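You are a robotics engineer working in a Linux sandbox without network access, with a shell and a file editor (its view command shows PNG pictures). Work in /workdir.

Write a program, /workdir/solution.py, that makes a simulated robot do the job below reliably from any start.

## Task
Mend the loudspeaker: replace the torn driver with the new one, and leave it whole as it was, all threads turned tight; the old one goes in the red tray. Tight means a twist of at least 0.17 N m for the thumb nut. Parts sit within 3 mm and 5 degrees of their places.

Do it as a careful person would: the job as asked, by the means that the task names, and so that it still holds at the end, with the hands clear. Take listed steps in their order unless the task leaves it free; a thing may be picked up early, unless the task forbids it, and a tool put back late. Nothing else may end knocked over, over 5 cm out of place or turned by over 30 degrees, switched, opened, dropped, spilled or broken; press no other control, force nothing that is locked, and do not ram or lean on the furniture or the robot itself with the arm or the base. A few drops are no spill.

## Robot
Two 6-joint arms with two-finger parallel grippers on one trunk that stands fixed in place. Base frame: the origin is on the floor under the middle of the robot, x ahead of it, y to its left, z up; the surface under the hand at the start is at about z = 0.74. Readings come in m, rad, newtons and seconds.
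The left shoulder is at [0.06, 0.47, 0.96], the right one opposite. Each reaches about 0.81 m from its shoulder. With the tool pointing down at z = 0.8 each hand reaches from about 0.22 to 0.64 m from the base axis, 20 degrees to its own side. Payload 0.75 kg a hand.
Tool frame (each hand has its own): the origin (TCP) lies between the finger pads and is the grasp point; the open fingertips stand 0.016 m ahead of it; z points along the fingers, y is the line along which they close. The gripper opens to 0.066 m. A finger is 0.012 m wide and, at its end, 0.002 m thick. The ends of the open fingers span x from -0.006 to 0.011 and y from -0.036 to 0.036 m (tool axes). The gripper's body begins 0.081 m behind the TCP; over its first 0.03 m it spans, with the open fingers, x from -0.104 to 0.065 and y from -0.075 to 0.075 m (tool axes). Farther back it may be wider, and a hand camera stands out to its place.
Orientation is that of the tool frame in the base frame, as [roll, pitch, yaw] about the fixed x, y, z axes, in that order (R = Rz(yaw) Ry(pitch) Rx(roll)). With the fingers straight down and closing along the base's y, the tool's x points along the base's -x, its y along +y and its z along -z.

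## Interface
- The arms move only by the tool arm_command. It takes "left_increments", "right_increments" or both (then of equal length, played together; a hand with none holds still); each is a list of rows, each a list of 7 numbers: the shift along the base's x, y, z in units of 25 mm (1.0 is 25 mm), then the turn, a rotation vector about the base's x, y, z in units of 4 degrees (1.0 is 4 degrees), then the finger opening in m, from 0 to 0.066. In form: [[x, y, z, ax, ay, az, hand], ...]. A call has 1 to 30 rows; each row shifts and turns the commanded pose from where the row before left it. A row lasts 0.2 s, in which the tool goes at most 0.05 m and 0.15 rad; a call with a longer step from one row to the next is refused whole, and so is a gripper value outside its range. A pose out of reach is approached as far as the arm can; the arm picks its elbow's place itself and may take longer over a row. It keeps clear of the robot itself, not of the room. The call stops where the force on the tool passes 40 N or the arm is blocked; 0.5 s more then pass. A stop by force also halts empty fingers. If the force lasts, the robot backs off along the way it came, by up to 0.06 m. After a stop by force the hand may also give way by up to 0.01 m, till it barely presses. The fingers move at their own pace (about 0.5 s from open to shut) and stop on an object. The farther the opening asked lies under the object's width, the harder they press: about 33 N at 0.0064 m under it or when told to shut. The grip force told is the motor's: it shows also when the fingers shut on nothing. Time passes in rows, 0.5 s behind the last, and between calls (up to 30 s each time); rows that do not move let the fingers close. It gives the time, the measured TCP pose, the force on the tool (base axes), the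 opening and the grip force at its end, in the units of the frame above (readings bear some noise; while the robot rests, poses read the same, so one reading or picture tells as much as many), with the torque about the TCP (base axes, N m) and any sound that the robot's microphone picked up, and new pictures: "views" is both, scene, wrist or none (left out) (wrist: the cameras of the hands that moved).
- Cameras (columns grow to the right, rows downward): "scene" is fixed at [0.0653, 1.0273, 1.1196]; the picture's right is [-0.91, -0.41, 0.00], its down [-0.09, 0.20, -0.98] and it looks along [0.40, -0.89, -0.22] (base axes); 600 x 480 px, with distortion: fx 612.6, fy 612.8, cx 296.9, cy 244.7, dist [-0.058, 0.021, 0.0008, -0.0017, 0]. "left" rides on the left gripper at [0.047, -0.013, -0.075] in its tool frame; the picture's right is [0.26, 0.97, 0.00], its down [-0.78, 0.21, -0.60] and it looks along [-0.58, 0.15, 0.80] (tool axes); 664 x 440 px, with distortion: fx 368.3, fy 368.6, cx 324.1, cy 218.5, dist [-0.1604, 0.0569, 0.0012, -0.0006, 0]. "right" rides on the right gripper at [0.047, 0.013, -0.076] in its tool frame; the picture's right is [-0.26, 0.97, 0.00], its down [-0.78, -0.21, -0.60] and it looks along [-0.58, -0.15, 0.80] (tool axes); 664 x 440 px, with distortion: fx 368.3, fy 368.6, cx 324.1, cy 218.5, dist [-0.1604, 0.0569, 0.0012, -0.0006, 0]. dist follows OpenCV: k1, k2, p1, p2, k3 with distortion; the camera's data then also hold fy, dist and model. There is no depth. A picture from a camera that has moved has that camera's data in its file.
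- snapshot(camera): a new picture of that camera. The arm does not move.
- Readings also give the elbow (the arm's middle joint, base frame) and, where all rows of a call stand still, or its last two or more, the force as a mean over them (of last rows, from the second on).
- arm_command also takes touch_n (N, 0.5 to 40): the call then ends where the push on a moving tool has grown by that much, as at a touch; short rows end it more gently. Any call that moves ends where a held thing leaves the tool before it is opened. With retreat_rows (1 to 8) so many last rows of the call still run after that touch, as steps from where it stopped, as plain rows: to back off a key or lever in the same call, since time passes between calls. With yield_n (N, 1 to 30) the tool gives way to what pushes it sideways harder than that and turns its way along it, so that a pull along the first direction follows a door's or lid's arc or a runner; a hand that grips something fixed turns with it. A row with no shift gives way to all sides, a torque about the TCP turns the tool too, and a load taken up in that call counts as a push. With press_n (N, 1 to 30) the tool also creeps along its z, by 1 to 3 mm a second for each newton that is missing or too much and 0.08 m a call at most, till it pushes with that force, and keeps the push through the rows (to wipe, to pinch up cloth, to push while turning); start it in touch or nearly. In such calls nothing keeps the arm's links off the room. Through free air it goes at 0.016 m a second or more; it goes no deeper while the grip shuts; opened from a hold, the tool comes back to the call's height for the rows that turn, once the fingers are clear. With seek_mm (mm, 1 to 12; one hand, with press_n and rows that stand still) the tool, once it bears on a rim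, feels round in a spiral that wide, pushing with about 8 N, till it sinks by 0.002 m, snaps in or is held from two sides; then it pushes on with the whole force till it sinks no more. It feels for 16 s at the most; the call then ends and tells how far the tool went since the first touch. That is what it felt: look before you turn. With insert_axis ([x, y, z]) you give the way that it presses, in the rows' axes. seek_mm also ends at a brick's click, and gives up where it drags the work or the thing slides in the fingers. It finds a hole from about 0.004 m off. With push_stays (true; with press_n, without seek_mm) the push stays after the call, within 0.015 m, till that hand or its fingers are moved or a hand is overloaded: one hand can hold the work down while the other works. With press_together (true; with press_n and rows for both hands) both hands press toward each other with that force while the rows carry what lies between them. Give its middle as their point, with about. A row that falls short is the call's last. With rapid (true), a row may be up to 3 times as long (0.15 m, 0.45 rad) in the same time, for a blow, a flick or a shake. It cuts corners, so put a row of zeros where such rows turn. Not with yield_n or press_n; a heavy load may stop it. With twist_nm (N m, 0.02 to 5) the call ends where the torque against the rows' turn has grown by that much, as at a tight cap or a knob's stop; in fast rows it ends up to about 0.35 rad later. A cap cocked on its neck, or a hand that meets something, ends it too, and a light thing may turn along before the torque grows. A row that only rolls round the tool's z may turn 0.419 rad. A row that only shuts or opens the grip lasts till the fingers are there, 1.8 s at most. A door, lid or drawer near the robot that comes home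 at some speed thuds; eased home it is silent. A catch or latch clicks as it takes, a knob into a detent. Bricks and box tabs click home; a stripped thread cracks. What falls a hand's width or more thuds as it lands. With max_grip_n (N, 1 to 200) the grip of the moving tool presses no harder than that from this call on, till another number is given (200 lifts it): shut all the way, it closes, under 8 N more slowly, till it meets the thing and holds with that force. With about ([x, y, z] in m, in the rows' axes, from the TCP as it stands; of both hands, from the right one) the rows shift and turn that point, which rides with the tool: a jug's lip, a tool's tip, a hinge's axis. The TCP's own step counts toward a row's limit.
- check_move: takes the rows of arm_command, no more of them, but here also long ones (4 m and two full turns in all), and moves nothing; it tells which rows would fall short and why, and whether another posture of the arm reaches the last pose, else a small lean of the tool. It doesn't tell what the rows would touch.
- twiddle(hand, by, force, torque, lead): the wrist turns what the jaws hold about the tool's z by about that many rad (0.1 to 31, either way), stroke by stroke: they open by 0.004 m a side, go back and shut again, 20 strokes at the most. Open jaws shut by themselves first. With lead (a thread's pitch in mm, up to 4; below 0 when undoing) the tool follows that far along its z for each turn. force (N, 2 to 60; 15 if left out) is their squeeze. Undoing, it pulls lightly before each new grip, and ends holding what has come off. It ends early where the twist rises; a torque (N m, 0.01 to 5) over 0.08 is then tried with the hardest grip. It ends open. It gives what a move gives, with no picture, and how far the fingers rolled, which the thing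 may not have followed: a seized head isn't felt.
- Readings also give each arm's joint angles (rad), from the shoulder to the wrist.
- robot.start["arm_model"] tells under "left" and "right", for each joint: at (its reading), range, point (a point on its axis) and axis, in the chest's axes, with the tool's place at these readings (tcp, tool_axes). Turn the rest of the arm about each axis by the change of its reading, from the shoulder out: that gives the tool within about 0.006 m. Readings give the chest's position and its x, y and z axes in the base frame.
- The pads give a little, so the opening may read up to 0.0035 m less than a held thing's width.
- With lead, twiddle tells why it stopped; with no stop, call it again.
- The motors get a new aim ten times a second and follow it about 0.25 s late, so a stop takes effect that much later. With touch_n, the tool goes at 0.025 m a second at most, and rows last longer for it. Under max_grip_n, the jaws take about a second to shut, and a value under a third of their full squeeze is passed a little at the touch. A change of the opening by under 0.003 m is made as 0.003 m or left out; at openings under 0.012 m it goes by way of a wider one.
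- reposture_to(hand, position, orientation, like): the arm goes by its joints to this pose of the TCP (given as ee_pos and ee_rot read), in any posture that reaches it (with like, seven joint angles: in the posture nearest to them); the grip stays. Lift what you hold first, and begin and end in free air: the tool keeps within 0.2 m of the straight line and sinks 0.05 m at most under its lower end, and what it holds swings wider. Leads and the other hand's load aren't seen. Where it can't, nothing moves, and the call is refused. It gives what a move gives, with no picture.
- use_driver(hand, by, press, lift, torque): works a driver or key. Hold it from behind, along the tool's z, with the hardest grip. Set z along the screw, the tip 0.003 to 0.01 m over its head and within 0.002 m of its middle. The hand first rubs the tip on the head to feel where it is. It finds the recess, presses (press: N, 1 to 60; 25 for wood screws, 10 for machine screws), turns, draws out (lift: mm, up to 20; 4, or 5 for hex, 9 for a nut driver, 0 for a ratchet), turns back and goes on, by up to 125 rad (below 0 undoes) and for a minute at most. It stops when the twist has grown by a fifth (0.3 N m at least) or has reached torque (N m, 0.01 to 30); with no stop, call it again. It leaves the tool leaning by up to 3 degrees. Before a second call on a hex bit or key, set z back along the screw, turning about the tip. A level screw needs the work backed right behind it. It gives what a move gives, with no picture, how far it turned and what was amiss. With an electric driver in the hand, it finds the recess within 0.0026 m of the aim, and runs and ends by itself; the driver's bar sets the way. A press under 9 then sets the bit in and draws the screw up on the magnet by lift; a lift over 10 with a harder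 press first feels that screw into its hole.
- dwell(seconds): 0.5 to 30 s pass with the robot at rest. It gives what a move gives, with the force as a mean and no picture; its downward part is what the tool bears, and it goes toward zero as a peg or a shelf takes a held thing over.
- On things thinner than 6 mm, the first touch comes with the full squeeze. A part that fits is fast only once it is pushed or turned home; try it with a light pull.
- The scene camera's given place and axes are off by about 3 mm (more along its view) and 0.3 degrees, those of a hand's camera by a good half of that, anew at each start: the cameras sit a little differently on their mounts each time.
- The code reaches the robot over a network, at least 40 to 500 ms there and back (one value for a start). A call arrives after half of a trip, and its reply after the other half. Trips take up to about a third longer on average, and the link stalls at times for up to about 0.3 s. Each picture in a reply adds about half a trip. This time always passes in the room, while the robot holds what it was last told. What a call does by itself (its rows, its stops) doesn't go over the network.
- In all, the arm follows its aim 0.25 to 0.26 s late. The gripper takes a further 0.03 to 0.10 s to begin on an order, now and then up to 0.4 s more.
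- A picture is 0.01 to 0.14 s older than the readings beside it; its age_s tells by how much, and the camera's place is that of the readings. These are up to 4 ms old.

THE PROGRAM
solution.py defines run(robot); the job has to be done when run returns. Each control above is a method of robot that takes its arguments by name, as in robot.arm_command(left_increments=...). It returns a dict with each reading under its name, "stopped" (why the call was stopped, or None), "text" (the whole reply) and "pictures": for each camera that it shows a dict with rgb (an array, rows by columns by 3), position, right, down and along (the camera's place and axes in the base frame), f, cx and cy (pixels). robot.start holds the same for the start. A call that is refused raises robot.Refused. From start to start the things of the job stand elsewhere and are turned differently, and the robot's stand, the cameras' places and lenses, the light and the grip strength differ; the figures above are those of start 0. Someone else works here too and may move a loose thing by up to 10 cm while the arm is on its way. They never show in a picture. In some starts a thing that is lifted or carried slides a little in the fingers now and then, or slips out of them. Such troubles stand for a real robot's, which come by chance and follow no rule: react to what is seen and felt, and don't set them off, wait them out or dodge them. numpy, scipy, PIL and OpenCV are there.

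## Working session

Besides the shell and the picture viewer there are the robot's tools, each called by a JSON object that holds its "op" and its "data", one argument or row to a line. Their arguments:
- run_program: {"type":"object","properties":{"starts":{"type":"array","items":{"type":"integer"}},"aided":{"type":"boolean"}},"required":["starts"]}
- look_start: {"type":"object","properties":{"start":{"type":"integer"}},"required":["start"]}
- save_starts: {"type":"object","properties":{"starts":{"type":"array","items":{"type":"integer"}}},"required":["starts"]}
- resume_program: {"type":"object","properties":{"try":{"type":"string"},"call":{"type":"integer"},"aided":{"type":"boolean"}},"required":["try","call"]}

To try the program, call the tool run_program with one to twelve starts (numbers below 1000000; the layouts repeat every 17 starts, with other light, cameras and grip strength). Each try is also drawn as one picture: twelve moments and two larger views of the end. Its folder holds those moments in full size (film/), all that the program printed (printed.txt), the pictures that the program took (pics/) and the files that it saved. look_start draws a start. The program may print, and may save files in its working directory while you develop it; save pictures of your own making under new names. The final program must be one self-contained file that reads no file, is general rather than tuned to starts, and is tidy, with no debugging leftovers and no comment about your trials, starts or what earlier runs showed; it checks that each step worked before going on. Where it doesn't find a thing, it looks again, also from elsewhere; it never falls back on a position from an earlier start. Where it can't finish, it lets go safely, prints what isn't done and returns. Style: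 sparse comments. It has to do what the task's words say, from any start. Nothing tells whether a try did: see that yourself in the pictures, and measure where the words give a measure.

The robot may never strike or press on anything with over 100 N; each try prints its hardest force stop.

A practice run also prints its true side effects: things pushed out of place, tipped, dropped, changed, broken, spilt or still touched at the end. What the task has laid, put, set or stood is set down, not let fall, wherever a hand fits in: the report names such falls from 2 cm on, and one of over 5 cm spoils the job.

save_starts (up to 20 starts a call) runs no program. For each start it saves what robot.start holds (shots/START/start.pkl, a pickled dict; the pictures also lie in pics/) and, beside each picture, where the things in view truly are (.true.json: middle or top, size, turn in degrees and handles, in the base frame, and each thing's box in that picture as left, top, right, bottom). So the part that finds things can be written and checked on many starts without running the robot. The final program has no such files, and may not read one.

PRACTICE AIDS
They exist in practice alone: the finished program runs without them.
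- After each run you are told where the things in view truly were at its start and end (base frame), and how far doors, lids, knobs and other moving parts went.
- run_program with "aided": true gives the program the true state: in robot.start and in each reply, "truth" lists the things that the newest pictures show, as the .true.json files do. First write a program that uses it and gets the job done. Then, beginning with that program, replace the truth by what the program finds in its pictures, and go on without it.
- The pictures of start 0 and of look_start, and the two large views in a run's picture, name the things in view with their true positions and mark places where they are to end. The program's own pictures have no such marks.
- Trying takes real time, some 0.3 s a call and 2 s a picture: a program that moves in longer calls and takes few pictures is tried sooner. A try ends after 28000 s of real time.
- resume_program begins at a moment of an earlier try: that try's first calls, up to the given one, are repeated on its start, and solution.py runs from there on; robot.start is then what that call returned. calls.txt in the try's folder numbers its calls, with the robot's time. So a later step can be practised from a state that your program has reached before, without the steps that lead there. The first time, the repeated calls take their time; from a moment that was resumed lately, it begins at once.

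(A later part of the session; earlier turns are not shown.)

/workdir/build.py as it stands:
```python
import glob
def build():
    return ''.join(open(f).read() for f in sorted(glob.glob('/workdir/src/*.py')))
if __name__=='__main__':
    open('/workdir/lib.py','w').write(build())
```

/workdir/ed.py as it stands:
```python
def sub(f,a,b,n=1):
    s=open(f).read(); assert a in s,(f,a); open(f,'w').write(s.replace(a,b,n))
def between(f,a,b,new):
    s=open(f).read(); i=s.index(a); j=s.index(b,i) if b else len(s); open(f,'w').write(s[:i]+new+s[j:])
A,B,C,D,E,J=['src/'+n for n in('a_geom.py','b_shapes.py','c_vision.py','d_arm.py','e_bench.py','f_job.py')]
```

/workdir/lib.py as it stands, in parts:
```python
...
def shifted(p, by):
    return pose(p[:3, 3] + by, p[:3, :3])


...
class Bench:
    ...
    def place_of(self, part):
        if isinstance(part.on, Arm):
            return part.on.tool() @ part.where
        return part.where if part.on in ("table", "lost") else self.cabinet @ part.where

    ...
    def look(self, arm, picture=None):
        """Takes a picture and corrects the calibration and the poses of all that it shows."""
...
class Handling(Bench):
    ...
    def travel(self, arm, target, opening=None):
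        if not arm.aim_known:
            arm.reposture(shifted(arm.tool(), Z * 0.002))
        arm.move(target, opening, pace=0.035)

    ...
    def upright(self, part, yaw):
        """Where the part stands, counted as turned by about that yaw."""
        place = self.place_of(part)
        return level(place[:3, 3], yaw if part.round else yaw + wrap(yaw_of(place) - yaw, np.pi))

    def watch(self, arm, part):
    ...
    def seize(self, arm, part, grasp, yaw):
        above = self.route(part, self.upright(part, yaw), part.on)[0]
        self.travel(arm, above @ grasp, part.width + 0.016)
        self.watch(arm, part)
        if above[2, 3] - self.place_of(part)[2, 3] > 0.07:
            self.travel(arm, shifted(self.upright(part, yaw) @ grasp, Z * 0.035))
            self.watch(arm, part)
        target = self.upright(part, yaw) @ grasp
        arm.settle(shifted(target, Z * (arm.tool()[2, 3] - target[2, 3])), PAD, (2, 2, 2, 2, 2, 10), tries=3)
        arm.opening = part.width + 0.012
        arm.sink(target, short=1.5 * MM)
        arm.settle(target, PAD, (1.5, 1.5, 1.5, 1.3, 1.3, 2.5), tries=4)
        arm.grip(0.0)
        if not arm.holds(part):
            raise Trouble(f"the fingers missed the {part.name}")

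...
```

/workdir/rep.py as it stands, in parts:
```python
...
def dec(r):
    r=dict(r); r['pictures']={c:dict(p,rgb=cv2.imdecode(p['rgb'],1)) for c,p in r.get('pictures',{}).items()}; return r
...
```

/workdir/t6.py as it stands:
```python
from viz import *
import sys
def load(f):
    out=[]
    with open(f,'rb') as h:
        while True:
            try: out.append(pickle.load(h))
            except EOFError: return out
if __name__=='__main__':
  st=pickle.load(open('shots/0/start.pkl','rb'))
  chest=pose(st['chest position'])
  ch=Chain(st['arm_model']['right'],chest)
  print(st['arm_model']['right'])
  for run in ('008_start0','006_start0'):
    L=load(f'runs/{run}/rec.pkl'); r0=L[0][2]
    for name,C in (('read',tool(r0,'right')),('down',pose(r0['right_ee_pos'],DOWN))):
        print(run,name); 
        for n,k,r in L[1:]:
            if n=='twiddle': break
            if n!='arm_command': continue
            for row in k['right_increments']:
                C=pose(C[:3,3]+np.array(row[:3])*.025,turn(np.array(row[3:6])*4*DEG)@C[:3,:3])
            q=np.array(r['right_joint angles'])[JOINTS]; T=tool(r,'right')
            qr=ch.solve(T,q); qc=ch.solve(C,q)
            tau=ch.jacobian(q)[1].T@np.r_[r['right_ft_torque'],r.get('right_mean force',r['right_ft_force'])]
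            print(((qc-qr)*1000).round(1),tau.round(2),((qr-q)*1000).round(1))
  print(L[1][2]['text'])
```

```bash
cd /workdir; cat > e1.py <<'E'
from ed import *
sub(J,'''        self.watch(arm, part)
        if above[2, 3] - self.place_of(part)[2, 3] > 0.07:
            self.travel(arm, shifted(self.upright(part, yaw) @ grasp, Z * 0.035))
            self.watch(arm, part)
''','''        if above[2, 3] - self.place_of(part)[2, 3] > 0.07:
            self.look(arm)
            self.travel(arm, shifted(self.upright(part, yaw) @ grasp, Z * 0.035))
        self.watch(arm, part)
''')
E
python3 e1.py; python3 build.py; sed -n '/===== 9 /,$p' runs/024_start4/log.txt | sed 's/ T\[.*\] w/ w/; s/ dq \[.*//; s/arm_ //' | cut -c1-200 | grep -v "corr " | head -120
```

```text
===== 9 put_on guard
--- grasp guard right cost 3 lean 0 rel -0 heading -15 gap 20.0 slack 281 0.0s
  #261 t428 repo l n1 d[0 0 0] r0  -> [ 267.7  406.1 1023.9] F[ 1.6 -1.5  1.6] w27.0 g0
  #262 t430 r n7 d[ 115.4 -126.7  -84.8] r31  -> [ 385.8 -524.9  932.9] F[-3.   0.8 -0.4] w46.7 g0
      miss [-0.4  0.  -1.9] [ 0.1  0.4 -0.2]
  look #263 r 1.6s cab 0.00/0 jump [ 0.00  0.00  0.00 |   0.00  -0.00   0.00] gg:0.79/636
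  #264 t432 r n5 d[  -4.     4.5 -135.8] r1  -> [ 387.2 -521.6  799.6] F[-0.3 -0.9  1.4] w46.7 g0
      miss [-2.5 -0.4 -0.6] [0.1 0.3 0.4]
  look #265 r 1.5s cab 0.00/0 jump [ 0.00 -0.00 -0.00 |  -0.00  -0.00   0.00] gg:0.75/1198
  #266 t434 r n1 d[-2.8 -0.4 -0.1] r1  -> [ 383.4 -520.5  798.6] F[-0.9  0.1  1.2] w46.7 g0
  #267 t435 r n1 d[ 1.9 -1.9  0.1] r1  -> [ 384.4 -523.3  798.5] F[-0.3  0.3  0.7] w46.7 g0
    sink from [  0.7   1.  -34.8]
  #268 t436 r n4 d[ 11.4   1.6 -24.2] r1  -> [ 390.2 -523.6  773.8] F[-1.6  0.3  1.3] w42.9 g0
      miss [-1.2  1.2 -1.5] [0.1 0.1 0.2]
  #269 t437 r n1 d[-1.9  1.5 -3.8] r1  -> [ 390.3 -521.4  771.1] F[0.  0.1 1.5] w42.9 g0
  #270 t438 r n1 d[-2.2  0.3 -4. ] r1  -> [ 388.2 -521.1  766. ] F[-2.2  0.2 -0.7] w42.9 g0
  #271 t439 r n1 d[-3.3 -2.1 -2. ] r1  -> [ 386.4 -521.1  763.9] F[-3.   0.9  1.4] w42.9 g0
    sink True [-1.1 -0.5 -0.2]
  #272 t440 r n2 d[0. 0. 0.] r0  -> [ 385.9 -521.4  763.9] F[-1.6  0.6  0.8] w31.1 g33
  #273 t443 r n9 d[  0.6  -3.7 176.3] r2  -> [ 387.5 -525.8  931.8] F[ 0.6 -0.4 -1.9] w31.1 g33
      miss [-1.6  0.8 -0.8] [0.1 0.3 0.3]
  look #274 r 1.6s cab 0.00/0 jump [ 0.00  0.00 -0.00 |   0.00  -0.00  -0.00] gg:0.70/1331 
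      held guard [ 0.34 -1.03  0.28 |   3.20   0.21  24.17] in cab [-0.44  0.28 -14.65 | -28.11 -471.72  59.39]
  #275 t447 r n18 d[ 22.8 484.3  -5.5] r14  -> [410.7 -45.3 927. ] F[-3.4 -4.5 -1.4] w31.1 g33
      miss [ 1.4 -2.   3.3] [-0.1  0.  -0. ]
  look #276 r 1.6s cab 0.84/81 jump [ 0.09 -0.12  0.04 |   0.28   0.71  -0.03] rn:0.77/54 ls:0.81/30 rs:0.77/50 gg:0.69/1332 nd:0.70/495 
      held guard [ 0.30 -0.99  0.27 |   3.17   0.20  24.19] in cab [ 0.02  0.18  0.01 |  -2.59  -0.37  55.27]
  #277 t449 r n1 d[ 2.8 -0.3  2.3] r1  -> [413.2 -44.9 929.6] F[-1.3 -2.5 -1.1] w31.1 g33
    sink from [ -0.1   0.1 -14.2]
  #278 t450 r n1 d[-0.1 -0.1 -4. ] r0  -> [413.4 -44.5 929. ] F[-0.3 -1.5 -1. ] w31.1 g34
  #279 t451 r n1 d[-0.1 -0.1 -4. ] r0  -> [413.7 -45.2 925.2] F[-2.1 -2.6 -0.5] w31.1 g33
  #280 t452 r n1 d[-0.1 -0.2 -3.9] r0  -> [413.4 -45.  921.8] F[-0.9 -1.   0.5] w31.1 g33
  #281 t452 r n1 d[-0.1 -0.1 -2. ] r0  -> [413.1 -45.2 917.5] F[-3.  -4.3 -1.6] w31.1 g33
    sink True [ 0.3  0.8 -2.3]
  look #282 r 1.7s cab 0.85/86 jump [-0.04 -0.01 -0.05 |  -0.40  -0.15   0.02] rn:0.75/70 ls:0.74/27 rs:0.71/39 gg:0.69/1332 nd:0.69/497 
      held guard [ 0.32 -0.99  0.27 |   3.16   0.21  24.23] in cab [-1.37  0.63  0.07 |   0.07  -0.64  45.81]
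  #283 t454 r n1 d[ 0.6  0.7 20.3] r2  -> [413.9 -44.6 919.9] F[ 2.3  3.  -1.9] w31.1 g33
  #284 t455 r n1 d[-0.9  0.7 -0. ] r0  -> [414.  -44.  922.2] F[ 3.4  4.3 -0.5] w31.1 g33
  #285 t456 r n1 d[ -0.7  -0.8 -23.1] r2  -> [412.6 -44.4 916.8] F[-2.6 -2.6 -0.7] w31.1 g33
  #286 t456 r n1 d[ 0.7  0.8 24.1] r2  -> [412.3 -44.9 922.2] F[ 0.8  1.3 -2.4] w31.1 g32
  #287 t457 r n1 d[  0.7   0.9 -19. ] r1  -> [413.2 -44.3 920.6] F[0.5 2.2 0.6] w31.1 g33
    sink from [-0.3 -0.6 -5.3]
  #288 t458 r n1 d[-0.2 -0.2 -4. ] r0  -> [413.5 -43.5 920. ] F[-0.4 -1.1  0.7] w31.1 g33
  #289 t459 r n1 d[-0.6 -0.8 -3.8] r1  -> [413.  -44.6 914.5] F[-3.  -3.4 -1.5] w31.1 g33
  #290 t460 r n1 d[-0.2 -0.2 -3.3] r0  -> [413.6 -45.1 909.1] F[-3.  -4.5 -0.8] w31.1 g33
    sink True [-0.2  0.5  5.9]
  look #291 r 2.0s cab 0.86/90 jump [-0.01 -0.04 -0.01 |   0.43   0.28   0.28] rn:0.77/91 ls:0.71/13 rs:0.59/25 gg:0.68/1306 nd:0.70/531 
      held guard [ 0.41 -1.00  0.29 |   3.17   0.21  24.23] in cab [-1.63  1.30 -0.05 |  -0.16  -0.79  37.27]
    sink from [  0.2   0.8 -11.3]
  #292 t462 r n1 d[-0.3 -0.4 -6.5] r1  -> [413.6 -44.5 903.9] F[-0.6 -2.8 -0.1] w31.1 g33
  #293 t463 r n1 d[-0.3 -0.3 -4.6] r0  -> [413.4 -44.9 899.9] F[-2.1 -2.5 -0.4] w31.1 g33
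  #294 t463 r n1 d[-0.2 -0.2 -3.2] r0  -> [413.9 -44.2 900. ] F[-4.  -5.2  2.5] w31.1 g33
  #295 t464 r n1 d[-0.2 -0.2 -2.6] r0  -> [414.1 -44.5 898.3] F[0.6 0.5 7.1] w31.1 g33
  #296 t465 r n1 d[-0.1 -0.2 -2. ] r0  -> [414.  -44.5 898.1] F[-2.7 -3.2  4.8] w31.1 g33
    sink True [-0.1  0.3 -0.5]
  #297 t467 r n3 d[ 1.8  1.4 15.1] r2  -> [413.7 -44.9 897.9] F[1.3 2.1 0.2] w42.9 g0
  #298 t468 r n5 d[-0.3 -0.4 42. ] r1  -> [412.6 -46.2 930.4] F[ 1.5 -0.4 -2.6] w42.9 g0
      miss [ 2.  -0.1 -0.6] [-0.  -0.   0.2]
  look #299 r 1.5s cab 0.82/162 jump [-0.05  0.06  0.01 |   0.09  -0.24  -0.25] rn:0.75/82 ls:0.75/6 rs:0.57/9 gg:0.71/1212 nd:0.73/528
     TRUTH speaker guard [0.41, -0.05, 0.885] -90.0 0
     TRUTH loudspeaker cabinet [0.41, -0.05, 0.816] -90.0 0
=== CHECKPOINT 9 at call 299, wall 737 {'reposture_to': 25, 'arm_command': 557, 'snapshot': 108}
===== 10 screw_on right nut
--- grasp right nut left cost 86 lean 38 rel -0 heading -30 gap 0.4 slack 43 0.2s
--- grasp right nut right cost 25 lean 0 rel -0 heading 45 gap 2.9 slack 131 0.9s
  #300 t472 r n8 d[-54.8 -66.7 -13.3] r47  -> [ 359.7 -111.2  927. ] F[ 3.2  3.8 -0.4] w40.0 g0
      miss [ 0.1  0.1 -1.5] [ 0.3  0.3 -0.1]
  look #301 r 1.4s cab 0.70/302 jump [-0.00 -0.05  0.01 |   0.24   0.21   0.18] rn:0.73/121 rs:0.63/16 gg:0.80/750 nd:0.80/298
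    sink from [  0.4   1.3 -59.8]
  #302 t475 r n7 d[ -0.2   1.4 -63.2] r2  -> [ 360.  -110.1  876. ] F[0.8 0.1 0.9] w37.0 g0
      miss [ 0.4  0.4 -0.3] [ 0.1 -0.1  0.1]
  #303 t476 r n1 d[ 0.4  0.6 -4. ] r0  -> [ 360.1 -109.5  873.2] F[-0.4  0.9  1.1] w37.0 g0
  #304 t476 r n1 d[-0.5 -0.6 -4. ] r0  -> [ 358.8 -109.6  867.8] F[-0.9 -0.4  1.6] w37.0 g0
    sink True [ 0.8 -0.4 -0.7]
  #305 t478 r n2 d[0. 0. 0.] r0  -> [ 358.9 -109.8  867.4] F[-0.4 -0.4  0.9] w23.8 g33
  #306 t480 r n9 d[ 2.6  0.7 75.4] r2  -> [ 360.  -110.1  927.3] F[ 0.1 -0.1 -3.3] w23.8 g33
      miss [-0.1 -0.  -1.6] [ 0.2  0.1 -0.2]
  look #307 r 1.8s cab 0.64/322 jump [ 0.02 -0.09 -0.18 |  -0.21  -0.17   0.54] rn:0.73/168 gg:0.81/409 nd:0.81/126 
      held right nut [ 0.40  0.30 -0.12 |   1.53  -0.09  19.66] in cab [-0.70  0.69 46.06 | -51.36 -65.91  59.34]
  #308 t482 r n3 d[ 50.9  -2.3 -12.7] r1  -> [ 411.  -112.5  925.6] F[-3.5 -3.2 -0.4] w23.8 g33
      miss [0.9 0.4 0.5] [0.  0.  0.3]
  look #309 r 1.6s cab 0.79/237 jump [ 0.12  0.03  0.02 |  -0.11   0.10  -0.09] ln:0.53/55 rn:0.70/170 rs:0.52/10 gg:0.71/575 nd:0.76/323 
      held right nut [ 0.57  0.25 -0.12 |   1.49  -0.09  19.76] in cab [-0.27 -0.14 44.84 |  -0.25 -67.82  58.15]
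    sink from [  0.3   0.8 -14.6]
  #310 t484 r n1 d[ 2.4  2.5 -3.9] r1  -> [ 413.  -110.7  923.9] F[-1.3 -2.8  0.3] w23.8 g33
  #311 t484 r n1 d[-0.2 -0.2 -4. ] r0  -> [ 412.7 -110.1  918.4] F[-2.2 -3.6 -1.6] w23.8 g33
  #312 t485 r n1 d[-1.2 -1.3 -2. ] r1  -> [ 412.4 -110.6  917.9] F[-1.9 -1.6 -0.3] w23.8 g33
  #313 t486 r n1 d[-0.1 -0.1 -2. ] r0  -> [ 412.6 -110.4  917.7] F[-0.8 -0.5  0.3] w23.8 g33
  #314 t487 r n1 d[-0.8 -0.8 -1.9] r0  -> [ 411.4 -112.   912.4] F[-2.9 -2.9 -0.6] w23.8 g33
    sink True [ 0.1  0.6 -1.6]
  look #315 r 1.5s cab 0.79/235 jump [ 0.02 -0.08  0.01 |   0.16   0.18   0.15] ln:0.37/27 rn:0.73/171 rs:0.63/10 gg:0.69/561 nd:0.75/339 
      held right nut [ 0.46  0.18 -0.11 |   1.47  -0.12  19.78] in cab [-0.66  1.31 44.95 |  -0.21 -67.76  44.91]
  #316 t488 r n1 d[ 0.8  0.8 18.8] r2  -> [ 412.2 -110.9  916.8] F[ 0.6  0.1 -3. ] w23.8 g33
    sink from [-0.7 -0.4 -5.8]
  #317 t489 r n1 d[ -1.   -1.  -22.3] r3  -> [ 412.9 -110.7  912.7] F[-0.7 -0.7  0.7] w23.8 g33
  #318 t490 r n1 d[-1.6 -1.7 -3.9] r1  -> [ 412.4 -111.5  909.4] F[-1.1 -0.5  2.7] w23.8 g34
  #319 t491 r n1 d[-0.2 -0.2 -2.6] r0  -> [ 412.3 -111.4  909.4] F[1.6 2.1 2.8] w23.8 g33
  #320 t492 r n1 d[-0.2 -0.2 -2.5] r0  -> [ 411.7 -110.8  906.7] F[2.2 1.6 2.3] w23.8 g33
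    sink True [ 0.  -0.4  4.2]
  look #321 r 1.9s cab 0.78/226 jump [ 0.07 -0.03  0.03 |  -0.17   0.33   0.10] ln:0.29/20 rn:0.75/169 rs:0.46/11 gg:0.68/590 nd:0.73/349 
      held right nut [ 0.44  0.33 -0.12 |   1.53  -0.08  19.74] in cab [-0.88  2.10 43.96 |   0.04 -66.89  39.33]
    sink from [-0.  -0.1 -2. ]
  #322 t493 r n1 d[-0.1 -0.2 -2. ] r0  -> [ 412.1 -111.2  903.9] F[2.9 2.7 0.9] w23.8 g33
    sink True [-0.4  0.3  0.7]
  #323 t494 r n3 d[ 2.6  3.  11.7] r2  -> [ 412.  -111.3  904.1] F[ 0.1  0.3 -0.7] w36.7 g0
  #324 t497 r n9 d[-0.1 -0.1  0.2] r155  -> [ 412.1 -111.7  904.2] F[ 0.   0.8 -1.4] w36.7 g0
  #325 t498 r n1 d[-1.3 -1.4  9.7] r0  -> [ 410.3 -112.2  908.2] F[3.2 3.6 0.1] w36.7 g0
  #326 t506 r n29 d[-0.5  0.4 -5.7] r0 {'twist_nm': 0.12} -> [ 410.  -112.3  909.1] F[-1.1 -0.2 -1.2] w35.4 g0
  look #327 r 1.7s cab 0.82/127 jump [-0.04 -0.10 -0.36 |   0.07  -0.54  -0.04] ln:0.78/43 rn:0.71/161 rs:0.55/16 gg:0.66/896 nd:0.77/436
  #328 t508 r n1 d[ -0.6  -0.6 -10.2] r1  -> [ 410.2 -112.5  906.7] F[-2.2 -0.9 -0.2] w35.4 g0
  #329 t515 r n29 d[0.5 0.4 8.7] r1 {'twist_nm': 0.12} -> [ 410.5 -113.1  907.4] F[-1.3 -1.7 -1.1] w35.6 g0
  #330 t522 r n29 d[ 0.3 -0.6  0.7] r0 {'twist_nm': 0.12} -> [ 410.7 -112.7  908.4] F[ 0.3  0.  -0.4] w36.2 g0
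  look #331 r 1.7s cab 0.82/126 jump [-0.01  0.01 -0.07 |   0.14  -0.23  -0.05] ln:0.75/45 rn:0.71/158 rs:0.50/17 gg:0.67/890 nd:0.77/422
  #332 t524 r n1 d[ -0.7  -0.8 -11.8] r2  -> [ 411.  -112.7  905.9] F[-0.1  0.2  1.8] w36.2 g0
  #333 t531 r n29 d[ 1.3  1.2 10.3] r1 {'twist_nm': 0.12} -> [ 411.  -112.5  907.4] F[-0.6 -0.1  0.4] w35.9 g0
  #334 t532 r n1 d[ -0.8  -0.8 -11.7] r2  -> [ 411.  -112.7  903.1] F[-0.2 -0.8  1.3] w35.9 g0
  #335 t539 r n29 d[0.8 0.8 8.9] r1 {'twist_nm': 0.12} -> [ 411.1 -111.8  903.3] F[2.3 2.6 0.4] w35.6 g0
  look #336 r 1.6s cab 0.80/124 jump [-0.04  0.01 -0.12 |  -0.06   0.10  -0.12] ln:0.73/45 rn:0.73/162 rs:0.50/18 gg:0.66/862 nd:0.74/427
  #337 t540 r n1 d[-1.6 -1.7  0. ] r1  -> [ 410.  -112.5  903. ] F[ 2.4  2.5 -1.2] w35.6 g0
  #338 t547 r n29 d[ 0.6  1.9 -0.1] r1 {'twist_nm': 0.12} -> [ 410.8 -113.4  903.6] F[ 0.6  0.  -0.1] w35.6 g0
```

```bash
cd /workdir; sed -n '/#338 /,$p' runs/024_start4/log.txt | sed 's/ T\[.*\] w/ w/; s/ dq \[.*//; s/arm_ //' | cut -c1-230 | grep -v "corr \|seek " | head -40; echo; sed -n '/===== 11 /,$p' runs/024_start9/log.txt | sed 's/ dq \[.*//; s/arm_ //' | cut -c1-260 | grep -v "corr \|seek " | tail -n +28| head -40
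```

```text
  #338 t547 r n29 d[ 0.6  1.9 -0.1] r1 {'twist_nm': 0.12} -> [ 410.8 -113.4  903.6] F[ 0.6  0.  -0.1] w35.6 g0
  #339 t554 r n29 d[ 0.8 -0.9  0.6] r1 {'twist_nm': 0.12} -> [ 410.5 -113.   903.8] F[ 0.5  0.7 -0.4] w35.6 g0
  look #340 r 1.5s cab 0.81/129 jump [ 0.00  0.05 -0.12 |   0.14  -0.52  -0.12] ln:0.77/49 rn:0.72/161 rs:0.45/18 gg:0.67/851 nd:0.74/434
  #341 t556 r n1 d[ -0.7  -0.7 -10.5] r1  -> [ 410.5 -113.2  902.6] F[0.2 0.2 0.4] w35.6 g0
  #342 t560 r n29 d[0.4 1.  9.5] r1 {'twist_nm': 0.12} -> [ 402.8 -105.   902.9] F[-0.4 -0.5 -0.3] w21.6 g0 stopped in row 14 (right hand): the held thing left the tool; the commanded pose is now the measured one
  #343 t561 r n2 d[0. 0. 0.] r0  -> [ 402.6 -105.1  903. ] F[-1.3 -1.4 -0.7] w36.5 g0
  look #344 r 1.8s cab 0.85/169 jump [-0.01 -0.05 -0.64 |   1.76  -1.95  -0.04] rn:0.75/153 gg:0.64/753 nd:0.68/350
  #345 t564 r n8 d[3.1 1.1 9.9] r139  -> [ 405.8 -104.7  915.1] F[-2.1 -1.4 -0.8] w36.5 g0
  look #346 r 1.7s cab 0.13/331 jump [-0.00  0.00 -0.00 |  -0.00   0.00   0.00] rn:0.29/133 ls:0.18/12 rs:0.15/16 gg:0.51/663 nd:0.61/389
PRINT Trying again, as the right nut is not where it should be
  #347 t566 r n2 d[0. 0. 0.] r0  -> [ 405.9 -104.3  915.5] F[-2.1 -2.3  0.2] w36.5 g0
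  #348 t567 r n4 d[ 2.4  2.5 34.6] r1  -> [ 408.4 -102.3  937.9] F[-0.4 -0.8 -1. ] w36.5 g0
      miss [ -2.9   0.4 -10.5] [ 0.1 -0.2 -0.2]
  look #349 r 1.5s cab 0.15/338 jump [ 0.00  0.00 -0.00 |  -0.00  -0.00   0.00] ls:0.36/11 rs:0.25/4 gg:0.20/818 nd:0.18/421
  #350 t570 repo r n1 d[0 0 0] r0  -> [ 280.2 -399.9 1018.5] F[2.1 1.1 1.5] w36.5 g0
  #352 t575 r n9 d[ 75.2 254.4 -78.3] r28  -> [ 354.8 -149.2  938.8] F[-1.7 -2.3 -0.1] w65.9 g0
      miss [-2.3 -0.5 -1.8] [-0.1  0.7  0.4]
  look #353 r 1.3s cab 0.00/0 jump [-0.00  0.00 -0.00 |   0.00  -0.00  -0.00] 
RECOVER right nut table [ 0.01 -0.02 -0.00 | 508.83 -81.54 740.41]
     TRUTH thumb nut [0.364, 0.009, 0.857] 94.0 0
     TRUTH thumb nut [0.429, -0.117, 0.888] 12.0 0
     TRUTH loudspeaker cabinet [0.422, -0.051, 0.816] -84.0 0
--- grasp right nut left cost 47 lean 40 rel -0 heading -45 gap 20.0 slack 25 0.1s
  #354 t577 repo r n1 d[0 0 0] r0  -> [ 277.1 -399.6 1018.1] F[ 1.   1.5 -0.1] w65.9 g0
  #355 t582 l n17 d[ 237.6 -480.6  -93.7] r49  -> [503.7 -70.2 918.6] F[-4.1  4.4 -0.3] w41.0 g0
      miss [ 0.6 -0.2  4. ] [-0.1 -0.1 -0. ]
  look #356 l 1.6s cab 0.00/0 jump [-0.00  0.00 -0.00 |   0.00   0.00   0.00] 
PRINT Trying again, as the right nut is not where it should be
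  #357 t583 l n2 d[0. 0. 0.] r0  -> [504.1 -70.1 918.5] F[-3.7  5.1 -0.5] w37.0 g0
  look #358 l 1.3s cab 0.00/0 jump [ 0.00 -0.00 -0.00 |  -0.00  -0.00  -0.00] 
  #359 t586 repo l n1 d[0 0 0] r0  -> [ 267.8  406.1 1024.2] F[ 2.6 -0.8  1. ] w37.0 g0
  #360 t589 r n12 d[174.4 299.2 -77.6] r23  -> [ 448.7 -104.3  935.4] F[-2.9 -3.9 -0.7] w65.9 g0
      miss [0.6 0.1 1.3] [ 0.1 -0.2  0.6]
  look #361 r 1.2s cab 0.00/0 jump [-0.00  0.00  0.00 |   0.00   0.00   0.00] 
  #362 t591 r n4 d[-96.7  -8.7   9.1] r8  -> [ 353.2 -112.   937. ] F[2.4 3.1 0.2] w65.9 g0
      miss [-0.1 -0.3 -0.1] [ 0.1  0.1 -0.4]
  look #363 r 1.4s cab 0.00/0 jump [-0.00 -0.00  0.00 |  -0.00   0.00  -0.00] 
  #364 t594 r n7 d[  94.1 -148.8   -1.5] r23  -> [ 445.4 -261.2  937.4] F[ 1.8  1.2 -1. ] w65.9 g0
      miss [ 1.3  1.  -0.5] [-0.1  0.   0.2]
  look #365 r 1.2s cab 0.00/0 jump [ 0.00 -0.00 -0.00 |   0.00  -0.00   0.00] 

  #404 t599 l n1 d[  2.3  -2.3 -24.8] r1  -> [457.7  72.  911.4] F[-1.5  2.7  0.2] T[-0.03, -0.06, 0.0] w23.4 g33 stops so far: 1
    sink True [ 0.3 -0.9 -1.7]
  look #405 l 1.4s cab 0.76/224 jump [-0.09 -0.04 -0.01 |   0.23  -0.35   0.29] ln:0.70/174 ls:0.45/10 gg:0.67/564 nd:0.72/329 
      held left nut [-0.79  0.56  0.09 |   2.16   0.35  18.02] in cab [ 1.15  1.47 -44.33 |  -0.34  68.19  44.81]
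  #406 t600 l n1 d[ 1.6 -1.7 20.2] r2  -> [457.8  71.9 911.1] F[-0.4  0.3 -2.8] T[-0.06, -0.03, 0.02] w23.4 g33 stops so far: 1
  #407 t600 l n1 d[ 0.7 -0.7  3.4] r1  -> [458.7  70.6 916.1] F[ 2.7 -4.  -1.8] T[0.0, 0.03, 0.0] w23.4 g34 stops so far: 1
    sink from [-0.8  0.4 -6. ]
  #408 t601 l n1 d[ -1.1   1.2 -28. ] r3  -> [458.1  70.6 905.9] F[-4.   5.2 -1.1] T[-0.07, -0.02, 0.02] w23.4 g33 stops so far: 1
    sink True [-0.1  0.2  4.2]
  look #409 l 1.6s cab 0.77/218 jump [ 0.01 -0.01  0.03 |  -0.11  -0.32  -0.11] ln:0.70/174 ls:0.28/12 gg:0.65/607 nd:0.71/339 
      held left nut [-0.91  0.52  0.10 |   2.17   0.37  18.00] in cab [ 1.32  1.60 -43.86 |   0.24  67.13  39.45]
    sink from [-0.2 -0.1 -2.2]
  #410 t602 l n1 d[-0.5  0.6 -8.5] r1  -> [458.5  70.5 903. ] F[-1.2  1.6  4.8] T[0.04, 0.02, 0.02] w23.4 g33 stops so far: 1
    sink True [-0.7 -0.   0.7]
  #411 t604 l n3 d[ 3.1 -0.3 14.1] r2  -> [459.   69.7 907.1] F[-4.4  4.3 -1. ] T[-0.07, -0.09, 0.02] w37.2 g0 stops so far: 1
  #412 t606 l n9 d[ 0.4 -0.7  4.1] r151  -> [459.5  69.5 906.9] F[ 3.5 -4.9  1.9] T[0.07, 0.09, 0.01] w37.2 g0 stops so far: 1
  #413 t607 l n1 d[-2.6  2.6  0. ] r1  -> [456.4  72.7 907.2] F[-3.2  3.8 -0.4] T[-0.01, -0.08, 0.0] w37.2 g0 stops so far: 1
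  #414 t614 l n29 d[-0.   0.4 -0.1] r0 {'twist_nm': 0.12} -> [456.2  72.5 904.6] F[ 5.  -4.6  0.2] T[0.04, 0.04, 0.0] w35.7 g0 stops so far: 1
  look #415 l 1.8s cab 0.82/222 jump [-0.11  0.01 -0.13 |   0.09  -0.61   0.37] ln:0.69/163 ls:0.81/5 gg:0.68/756 nd:0.71/322
  #416 t621 l n29 d[-0.1 -0.3 -2.6] r1 {'twist_nm': 0.12} -> [456.3  71.8 904.5] F[ 1.5 -2.6 -0.9] T[0.04, 0.04, 0.0] w35.7 g0 stops so far: 1
  #417 t628 l n29 d[ 0.1 -0.7 -0.1] r1 {'twist_nm': 0.12} -> [456.5  71.2 906.1] F[ 3.3 -2.5  1. ] T[0.06, 0.07, 0.02] w35.7 g0 stops so far: 1
  look #418 l 1.6s cab 0.82/224 jump [-0.01  0.03  0.21 |  -0.26   0.41  -0.08] ln:0.69/159 ls:0.84/4 gg:0.68/769 nd:0.72/334
  #419 t636 l n29 d[ 0.2 -0.6  1.6] r0 {'twist_nm': 0.12} -> [457.5  71.8 906. ] F[ 3.8 -4.2  0.8] T[0.07, 0.07, -0.01] w35.7 g0 stops so far: 1
  #420 t637 l n1 d[ -1.7   1.7 -11.8] r2  -> [456.3  73.1 903. ] F[ 1.4 -2.1  1.6] T[0.06, 0.07, 0.04] w35.7 g0 stops so far: 1
  #421 t643 l n29 d[1.6 0.1 8.7] r1 {'twist_nm': 0.12} -> [456.4  72.4 901.6] F[ 3.7 -4.3  0.1] T[0.07, 0.03, 0.0] w36.3 g0 stops so far: 1
  look #422 l 1.6s cab 0.82/222 jump [-0.01 -0.00 -0.04 |   0.23   0.30   0.24] ln:0.71/163 ls:0.82/4 gg:0.68/776 nd:0.71/339
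  #423 t650 l n29 d[ 0.1 -0.7 -1.4] r1 {'twist_nm': 0.12} -> [457.2  71.5 903.7] F[ 2.3 -3.3  0.7] T[0.06, 0.06, 0.01] w35.7 g0 stops so far: 1
  #424 t651 l n1 d[-1.1  1.1  0. ] r0  -> [456.5  72.  903. ] F[-0.4  2.  -0.7] T[-0.09, -0.09, -0.02] w35.7 g0 stops so far: 1
  #425 t659 l n29 d[ 1.2 -1.5  1.4] r1 {'twist_nm': 0.12} -> [457.1  71.8 904.3] F[ 0.3 -0.8 -0.3] T[0.04, -0.01, 0.02] w35.7 g0 stops so far: 1
  look #426 l 1.5s cab 0.82/230 jump [-0.01  0.04 -0.05 |  -0.03  -0.01  -0.12] ln:0.69/157 ls:0.84/4 gg:0.67/760 nd:0.72/331
  #427 t662 l n8 d[ 0.6 -0.2  1.3] r124  -> [457.9  72.1 906.3] F[ 0.9 -0.1 -0.3] T[0.05, 0.0, 0.01] w35.7 g0 stops so far: 1
  look #428 l 1.6s cab 0.85/150 jump [-0.00 -0.02  0.15 |   0.07  -0.13  -0.31] ln:0.65/161 ls:0.58/14 gg:0.63/532 td:0.75/77 nd:0.72/380
  #429 t663 l n1 d[ -0.7   0.7 -12.2] r1  -> [457.6  72.9 900.9] F[ 1.2 -1.2  1.6] T[0.12, 0.06, -0.01] w35.7 g0 stops so far: 1
  #430 t664 l n2 d[0. 0. 0.] r0  -> [457.1  72.5 900.5] F[-3.1  3.2  1.2] T[-0.3, 0.0, 0.0] w23.6 g33 stops so far: 1
  #431 t665 l n1 d[0. 0. 0.] r8  -> [457.1  72.4 900.4] F[ 0.4 -2.   4.9] T[0.23, 0.06, 0.03] w23.6 g33 stops so far: 1
  #432 t666 l n1 d[0. 0. 0.] r8  -> [457.1  72.3 900.3] F[-5.1  4.7  2.5] T[0.14, -0.15, 0.0] w23.6 g33 stops so far: 1
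  #433 t667 l n1 d[0. 0. 0.] r8  -> [457.1  72.2 900.2] F[-1.3 -0.7  8.5] T[0.22, 0.07, 0.03] w23.6 g33 stops so far: 1
  #434 t668 l n1 d[0. 0. 0.] r8  -> [457.   72.1 900.1] F[-5.5  4.3  3.2] T[0.13, -0.27, 0.04] w23.6 g33 stops so far: 1
  #435 t668 l n1 d[0. 0. 0.] r8  -> [456.9  72.1 900.1] F[-4.8  4.7  2. ] T[0.15, -0.27, 0.02] w23.6 g33 stops so far: 1
  #436 t669 l n1 d[0. 0. 0.] r8  -> [456.9  72.1 900. ] F[-4.2  3.3  2.4] T[0.13, -0.27, 0.07] w23.6 g33 stops so far: 1
```

```bash
cd /workdir; sed -n '/#436 /,$p' runs/024_start9/log.txt | sed 's/ dq \[.*//; s/arm_ //; s/stops so far.*//' | cut -c1-330 | grep -v "corr \|seek " | head -34; grep "#34[2-5] " runs/024_start4/log.txt | cut -c1-300; cat mont.py
```

```text
  #436 t669 l n1 d[0. 0. 0.] r8  -> [456.9  72.1 900. ] F[-4.2  3.3  2.4] T[0.13, -0.27, 0.07] w23.6 g33 
  #437 t670 l n1 d[0. 0. 0.] r8  -> [456.8  72.  900. ] F[-3.9  3.8  3.8] T[0.13, -0.32, 0.05] w23.6 g33 
  #438 t671 l n1 d[0. 0. 0.] r8  -> [456.7  72.  900. ] F[-5.6  5.5  1. ] T[0.01, -0.47, 0.03] w23.6 g33 
  #439 t672 l n1 d[0. 0. 0.] r8  -> [456.8  72.  900.1] F[-6.   5.5  1. ] T[-0.13, -0.34, 0.01] w23.6 g33 
  #440 t672 l n1 d[0. 0. 0.] r8  -> [456.7  71.9 900.1] F[-6.5  5.5 -0.2] T[-0.07, -0.44, 0.04] w23.6 g33 
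  #441 t673 l n1 d[0. 0. 0.] r8  -> [456.6  72.  900.1] F[ 1.  -1.3  6.4] T[0.02, -0.28, 0.09] w23.6 g32 
  #442 t674 l n1 d[0. 0. 0.] r8  -> [456.6  72.  900. ] F[-0.3  0.1  6.1] T[0.01, -0.26, 0.09] w23.6 g33 
  #443 t674 l n1 d[0. 0. 0.] r8  -> [456.5  72.1 900. ] F[ 0.  -0.9  6.4] T[-0.01, -0.16, 0.18] w23.6 g33 
  #444 t675 l n1 d[0. 0. 0.] r3  -> [456.5  72.1 900. ] F[-4.7  4.4  4.1] T[-0.09, -0.27, 0.21] w23.6 g33 
  #445 t676 l n1 d[0. 0. 0.] r3  -> [456.4  72.1 900. ] F[-4.8  4.6  2.7] T[-0.09, -0.25, 0.25] w23.6 g34 
  #446 t678 l n2 d[0. 0. 0.] r0  -> [456.4  72.1 900. ] F[-0.2  0.1  0.2] T[0.03, 0.0, 0.0] w35.5 g0 
  #447 t681 l n13 d[ 0.1 -0.5  7.9] r237  -> [456.8  71.6 902. ] F[ 2.3 -3.   0.6] T[0.04, 0.08, -0.05] w35.5 g0 
  #448 t684 l n29 d[ 0.4 -0.5  2. ] r0 {'twist_nm': 0.12} -> [449.1  66.9 904.2] F[ 1.7 -2.   0.6] T[0.08, 0.01, -0.03] w20.7 g0 
  #449 t685 l n2 d[0. 0. 0.] r0  -> [447.9  65.8 904.3] F[ 1.8 -2.   0.8] T[0.02, 0.08, 0.03] w35.7 g0 
  look #450 l 1.6s cab 0.85/127 jump [ 0.08  0.06 -2.66 |   3.27   2.01   0.02] ln:0.69/146 ls:0.50/12 gg:0.61/605 nd:0.67/293
  #451 t686 l n3 d[ 0.2 -3.4 11.8] r33  -> [445.7  64.4 905.7] F[-5.4  6.  -3.6] T[-0.04, -0.02, 0.09] w36.3 g1 
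  look #452 l 1.6s cab 0.84/129 jump [ 0.00 -0.03 -0.12 |   0.75   0.08  -0.33] ln:0.67/114 ls:0.35/19 gg:0.67/941 td:0.75/78 nd:0.72/482
  #453 t688 l n1 d[ 17.9  10.5 -14.6] r2  -> [455.2  67.5 905.5] F[-6.2  3.1  6. ] T[0.17, 0.14, 0.19] w36.3 g1 
  #454 t688 l n1 d[ 9.2  6.6 -3.6] r1  -> [461.6  69.  904.9] F[-6.2  1.3  9.5] T[0.27, 0.07, 0.26] w36.1 g1 
  #455 t689 l n1 d[ 0.6  6.9 -2.9] r3  -> [472.2  81.9 899.1] F[-4.7  5.5 -2. ] T[-0.13, 0.02, -0.01] w35.7 g0 
  #456 t690 l n1 d[-12.7 -16.4  24.8] r4  -> [464.5  72.2 907.4] F[ 5.3 -3.8 -0.7] T[-0.01, -0.05, -0.02] w35.9 g1 
  #457 t691 l n2 d[0. 0. 0.] r0  -> [462.7  70.6 909.5] F[ 4.8 -4.4 -0.1] T[0.08, 0.04, 0.03] w0.0 g26 
  #458 t692 l n2 d[0. 0. 0.] r0  -> [462.2  70.1 911.2] F[-0.3 -0.3 -1.3] T[-0.02, -0.02, 0.01] w35.9 g0 
  #459 t694 l n8 d[-0.7 -3.1  3.4] r127  -> [463.   67.3 926.6] F[-5.1  5.5 -1.5] T[-0.1, -0.06, 0.0] w35.9 g0 
  #460 t695 l n1 d[ -1.7   8.2 -41.4] r5  -> [461.5  69.5 910.1] F[ 3.4 -3.7 18.4] T[0.04, -0.28, 0.04] w35.7 g0 
  #461 t696 l n1 d[-5.1 10.8 -3.9] r4  -> [457.7  73.8 910.9] F[ 3.5 -4.2 16.7] T[-0.18, -0.54, -0.14] w36.5 g2 
  #462 t697 l n1 d[ 8.6 -2.9 -2.2] r2  -> [458.8  73.  910.6] F[-9.3  6.7 22. ] T[-0.07, -0.4, 0.0] w35.2 g0 
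  #463 t698 l n1 d[ 4.9  0.4 -0.4] r1  -> [459.4  72.9 910.6] F[-16.7  11.2  24.3] T[0.04, -0.32, 0.19] w34.6 g0 
  #464 t702 l n30 d[ -9.7 -13.5  47.2] r3 {'twist_nm': 0.12} -> [458.1  70.1 925.2] F[-1.9  2.2 -0.1] T[-0.11, -0.07, 0.01] w21.3 g0 left hand out of reach, approached as far as the arm can: row 13 (row 13: the arm is stretched; short by 0.002 m and 0.279 rad) 
  #465 t703 l n2 d[0. 0. 0.] r0  -> [458.1  70.1 925.6] F[-1.4  1.6  0.3] T[-0.06, -0.07, 0.01] w36.3 g0 
  look #466 l 1.8s cab 0.70/419 jump [ 0.11  0.06 -8.59 |  10.77   4.21  -0.39] ln:0.65/138 rn:0.67/82 ls:0.50/6 rs:0.41/16 gg:0.69/719 nd:0.72/432
  #467 t706 l n6 d[ 0.9 -1.7 12. ] r95  -> [458.6  71.4 922.3] F[ 0.8 -1.4 -1.1] T[-0.05, 0.01, -0.02] w36.3 g0 left hand out of reach, approached as far as the arm can: row 6 (row 6: the arm is stretched; short by 0.002 m and 0.419 rad) 
PRINT Trying again, as the left arm fell short: out of reach
  #468 t707 l n2 d[0. 0. 0.] r0  -> [458.6  71.4 922.5] F[ 1.4 -1.7 -1. ] T[-0.01, 0.0, -0.01] w36.3 g0 
  #342 t560 arm_ r n29 d[0.4 1.  9.5] r1 {'twist_nm': 0.12} -> [ 402.8 -105.   902.9] F[-0.4 -0.5 -0.3] T[0.05, -0.04, -0.01] w21.6 g0 stopped in row 14 (right hand): the held thing left the tool; the commanded pose is now the measured one
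  #343 t561 arm_ r n2 d[0. 0. 0.] r0  -> [ 402.6 -105.1  903. ] F[-1.3 -1.4 -0.7] T[0.05, -0.04, 0.02] w36.5 g0
  look #344 r 1.8s cab 0.85/169 jump [-0.01 -0.05 -0.64 |   1.76  -1.95  -0.04] rn:0.75/153 gg:0.64/753 nd:0.68/350
  #345 t564 arm_ r n8 d[3.1 1.1 9.9] r139  -> [ 405.8 -104.7  915.1] F[-2.1 -1.4 -0.8] T[0.01, 0.03, 0.02] w36.5 g0
import sys,cv2,numpy as np
def mont(out,files,cols=2,scale=1.0,crop=None):
    ims=[]
    for f in files:
        im=cv2.imread(f) if isinstance(f,str) else f
        if crop: im=im[crop[1]:crop[3],crop[0]:crop[2]]
        if ims and not crop: im=cv2.resize(im,(ims[0].shape[1],ims[0].shape[0]))
        else: im=cv2.resize(im,None,fx=scale,fy=scale,interpolation=cv2.INTER_CUBIC if scale>1 else cv2.INTER_AREA)
        im=im.copy()
        if isinstance(f,str): cv2.putText(im,f.split('/')[-1][:-4],(3,im.shape[0]-5),0,0.45,(0,255,0),1)
        ims.append(im)
    while len(ims)%cols: ims.append(np.zeros_like(ims[0]))
    cv2.imwrite(out,np.vstack([np.hstack(ims[i:i+cols]) for i in range(0,len(ims),cols)]))
if __name__=='__main__':
    crop=None; a=sys.argv[1:]
    if a[3].count(',')==3: crop=list(map(int,a.pop(3).split(',')))
    mont(a[0],a[3:],int(a[1]),float(a[2]),crop)
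```

```bash
cd /workdir; cat rep.py; cat viz.py | head -40; ls runs/024_start4/pics | tail -30 | head -12
```

```text
from t6 import *
import lib
class Dummy:
    def __init__(s,start): s.start=dec(start)
def dec(r):
    r=dict(r); r['pictures']={c:dict(p,rgb=cv2.imdecode(p['rgb'],1)) for c,p in r.get('pictures',{}).items()}; return r
def truth(r,name): return [t for t in r['truth'] if name in t['name'] and 'centre' in t]
def fresh(L):
    b=Job(Dummy(L[0][2])); c=truth(L[0][2],'cabinet')[0]
    b.calibration.set_cabinet(level((*c['centre'][:2],.85),(c['yaw']+90)*DEG),.0005,.0003,.003); return b
def steps(b,L,first=0):
    """yields (n, arm, picture) for each snapshot"""
    for i,(name,k,r) in enumerate(L):
        if i==0: continue
        if name=='snapshot':
            if k['camera']=='scene': continue
            arm=b.arms[k['camera']=='right']; p=Picture(dec(r)['pictures'][k['camera']]); p.cover(arm.mount(),arm.width); yield i+first,arm,p
        else:
            h=k.get('hand') or next((x[:-11] for x in k if x.endswith('_increments')),None)
            if h: b.arms[h=='right'].take(r)
from lib import *
import pickle
from mont import mont
np.set_printoptions(suppress=True,linewidth=200,precision=3)
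def overlay(fit,k=0,scale=2,gamma=0.6,crop=None):
    pic,cam,_=fit.views[k]
    im=(255*(pic.rgb[:,:,::-1]/255.)**gamma).astype(np.uint8); 
    cs,_=cv2.findContours(pic.covered,cv2.RETR_LIST,cv2.CHAIN_APPROX_NONE); im=im.copy(); cv2.drawContours(im,cs,-1,(255,100,0),1)
    im=cv2.resize(im,None,fx=scale,fy=scale,interpolation=cv2.INTER_CUBIC)
    for c,n,o in fit.outlines():
        if o.picture is not pic: continue
        o.search(3); m,a=o.misses(fit.between(c,n),1.0)
        for (u,v),g in zip(o.pixels,a):
            cv2.circle(im,(int(((u+.5)*scale-.5)*16),int(((v+.5)*scale-.5)*16)),12 if scale<3 else 18,(0,255,0) if g>0.25 else (0,0,255),-1,cv2.LINE_AA,4)
    if crop: im=im[int(crop[1]*scale):int(crop[3]*scale),int(crop[0]*scale):int(crop[2]*scale)]
    return im
def tool(r,h): return pose(r[h+'_ee_pos'],Rotation.from_euler('xyz',r[h+'_ee_rot']).as_matrix())
def f6(T): v=six_of(T); return '[%5.2f %5.2f %5.2f | %6.2f %6.2f %6.2f]'%(*(v[:3]/DEG),*(v[3:]/MM))
def heat(views,curve,A,B,occl=True):
    """views: (pic, part_in_camera, occluders); curve(a,b)->(points,tangents) in mm"""
    H=np.zeros((len(B),len(A))); N=H.copy()
    pts=[[curve(a,b) for a in A] for b in B]
    P=np.array([[c[0] for c in row] for row in pts])*MM; Tn=np.array([[c[1] for c in row] for row in pts])
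    sh=P.shape[:3]; P=P.reshape(-1,3); Tn=Tn.reshape(-1,3)
    for pic,T,oc in views:
        Pc=apply(T,P); px=pic.project(Pc); n=unit(pic.project(Pc+Tn@T[:3,:3].T*1e-4)-px)[:,::-1]*[1,-1]
        ok=pic.shows(Pc)
        for s,w in oc:
            l=inv(w); ok[ok]=~s.hides(l[:3,3],apply(l,Pc[ok]))
        def smp(q): 
            q=q.reshape(sh[0]*sh[1],sh[2],2); return pic.sample(pic.soft,q)
        g=(np.sqrt(((smp(px+.5*n)-smp(px-.5*n))**2).mean(2))/(smp(px+2*n)+smp(px-2*n)).mean(2)*2).reshape(-1); g=g/(g+.15)
        H+=(g*ok).reshape(sh).sum(2); N+=ok.reshape(sh).sum(2)
    return H/(N+0.02*N.max()+1e-9)
def peaks(H,A,B,n=10):
    from scipy.ndimage import maximum_filter,gaussian_filter
    H=gaussian_filter(H,0.7); m=(H==maximum_filter(H,5)); idx=sorted(zip(-H[m],*np.nonzero(m)))[:n]
    return ' '.join('(%.1f,%.1f:%.2f)'%(A[j],B[i],-v) for v,i,j in sorted(idx,key=lambda t:t[2]))
def ring(r,z,x=0,y=0,n=40):
    a=np.linspace(0,2*np.pi,n,endpoint=False)+.03; return np.c_[x+r*np.cos(a),y+r*np.sin(a),z+0*a],np.c_[-np.sin(a),np.cos(a),0*a]
402_right.json
402_right.png
404_right.json
404_right.png
406_right.json
406_right.png
409_left.json
409_left.png
413_right.json
413_right.png
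415_right.json
415_right.png
```

```bash
cd /workdir; ls runs/024_start4/pics | grep scene; python3 mont.py v/m.png 2 0.6 runs/024_start4/ov/0344.jpg runs/024_start4/ov/0346.jpg runs/024_start4/ov/0349.jpg runs/024_start4/pics/351_scene.png
```

```text
000_scene.json
000_scene.png
186_scene.json
186_scene.png
200_scene.json
200_scene.png
210_scene.json
210_scene.png
392_scene.json
392_scene.png[ WARN:0@0.080] global loadsave.cpp:275 findDecoder imread_('runs/024_start4/pics/351_scene.png'): can't open/read file: check file path/integrity
Traceback (most recent call last):
  File "/workdir/mont.py", line 17, in <module>
    mont(a[0],a[3:],int(a[1]),float(a[2]),crop)
    ~~~~^^^^^^^^^^^^^^^^^^^^^^^^^^^^^^^^^^^^^^^
  File "/workdir/mont.py", line 7, in mont
    if ims and not crop: im=cv2.resize(im,(ims[0].shape[1],ims[0].shape[0]))
                            ~~~~~~~~~~^^^^^^^^^^^^^^^^^^^^^^^^^^^^^^^^^^^^^^
cv2.error: OpenCV(4.12.0) /io/opencv/modules/imgproc/src/resize.cpp:4208: error: (-215:Assertion failed) !ssize.empty() in function 'resize'
```

View /workdir/v/m.png

```text
The path /workdir/v/m.png does not exist. Please provide a valid path.
```

```bash
cd /workdir; python3 mont.py v/m.png 2 0.6 runs/024_start4/ov/0344.jpg runs/024_start4/ov/0346.jpg runs/024_start4/ov/0349.jpg runs/024_start4/pics/392_scene.png
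```

```text
(no output)
```

View /workdir/v/m.png

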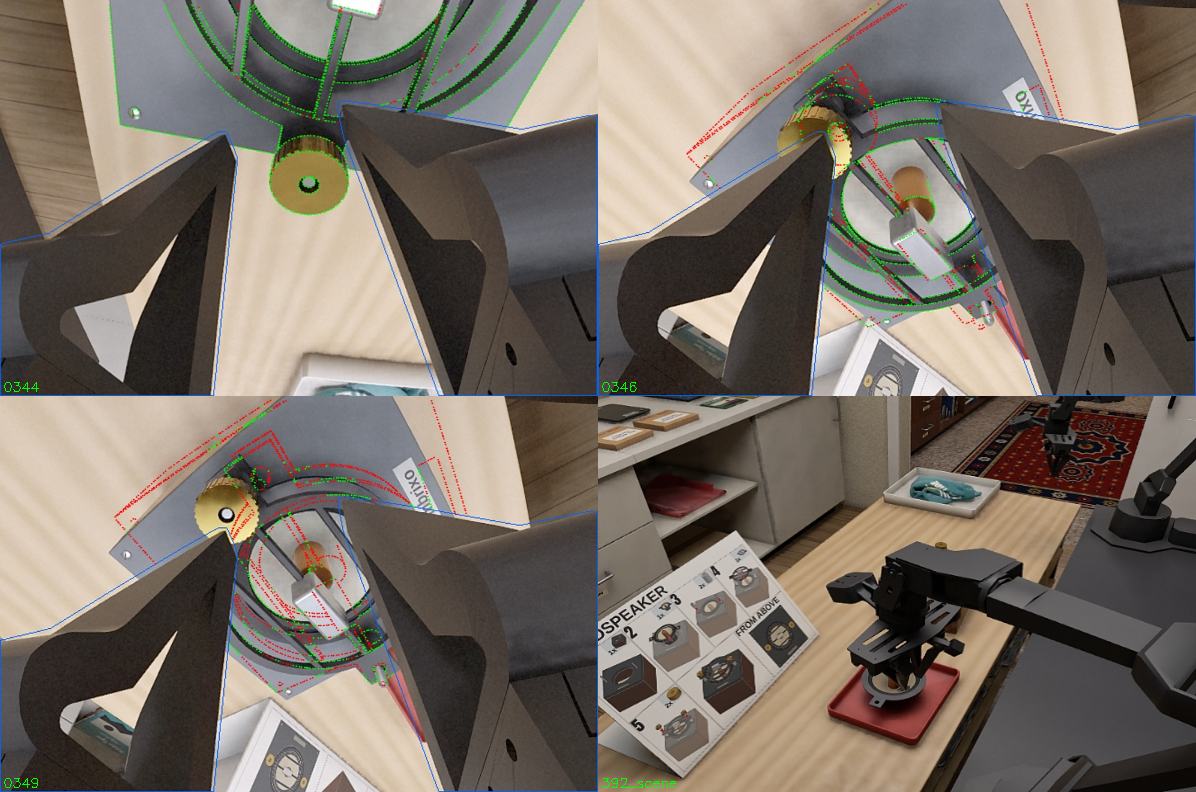

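```bash
cd /workdir; cat t6.py | head -20; cat > t21.py <<'E'
from rep import *
L=load('runs/024_start4/rec.pkl') if 'load' in dir() else None
for i,(n,k,r) in enumerate(L):
    if n=='snapshot' and k['camera']=='scene':
        print(i,r['time_s'],{a:b for a,b in r.items() if 'ee_pos' in a}); last=i
cv2.imwrite('v/m.png',dec(L[last][2])['pictures']['scene']['rgb'][:,:,::-1])
E
python3 t21.py; grep -n scene runs/024_start4/calls.txt | cut -c1-150
```

```text
from viz import *
import sys
def load(f):
    out=[]
    with open(f,'rb') as h:
        while True:
            try: out.append(pickle.load(h))
            except EOFError: return out
if __name__=='__main__':
  st=pickle.load(open('shots/0/start.pkl','rb'))
  chest=pose(st['chest position'])
  ch=Chain(st['arm_model']['right'],chest)
  print(st['arm_model']['right'])
  for run in ('008_start0','006_start0'):
    L=load(f'runs/{run}/rec.pkl'); r0=L[0][2]
    for name,C in (('read',tool(r0,'right')),('down',pose(r0['right_ee_pos'],DOWN))):
        print(run,name); 
        for n,k,r in L[1:]:
            if n=='twiddle': break
            if n!='arm_command': continueTraceback (most recent call last):
  File "/workdir/t21.py", line 5, in <module>
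    print(i,r['time_s'],{a:b for a,b in r.items() if 'ee_pos' in a}); last=i
            ~^^^^^^^^^^
KeyError: 'time_s'
```

```bash
cd /workdir; sed -i "s/print(i,r\['time_s'\].*); last=i/print(i,list(r)); last=i/" t21.py; python3 t21.py; grep -n -B2 scene runs/024_start4/calls.txt | cut -c1-150; head -5 runs/024_start4/calls.txt | cut -c1-200
```

```text
155 ['stopped', 'text', 'taken', 'truth', 'pictures']
168 ['stopped', 'text', 'taken', 'truth', 'pictures']
178 ['stopped', 'text', 'taken', 'truth', 'pictures']
351 ['stopped', 'text', 'taken', 'truth', 'pictures']
1 8.2 s reposture_to
2 9.0 s reposture_to
3 11.4 s arm_command
4 11.6 s snapshot
5 13.1 s arm_command
```

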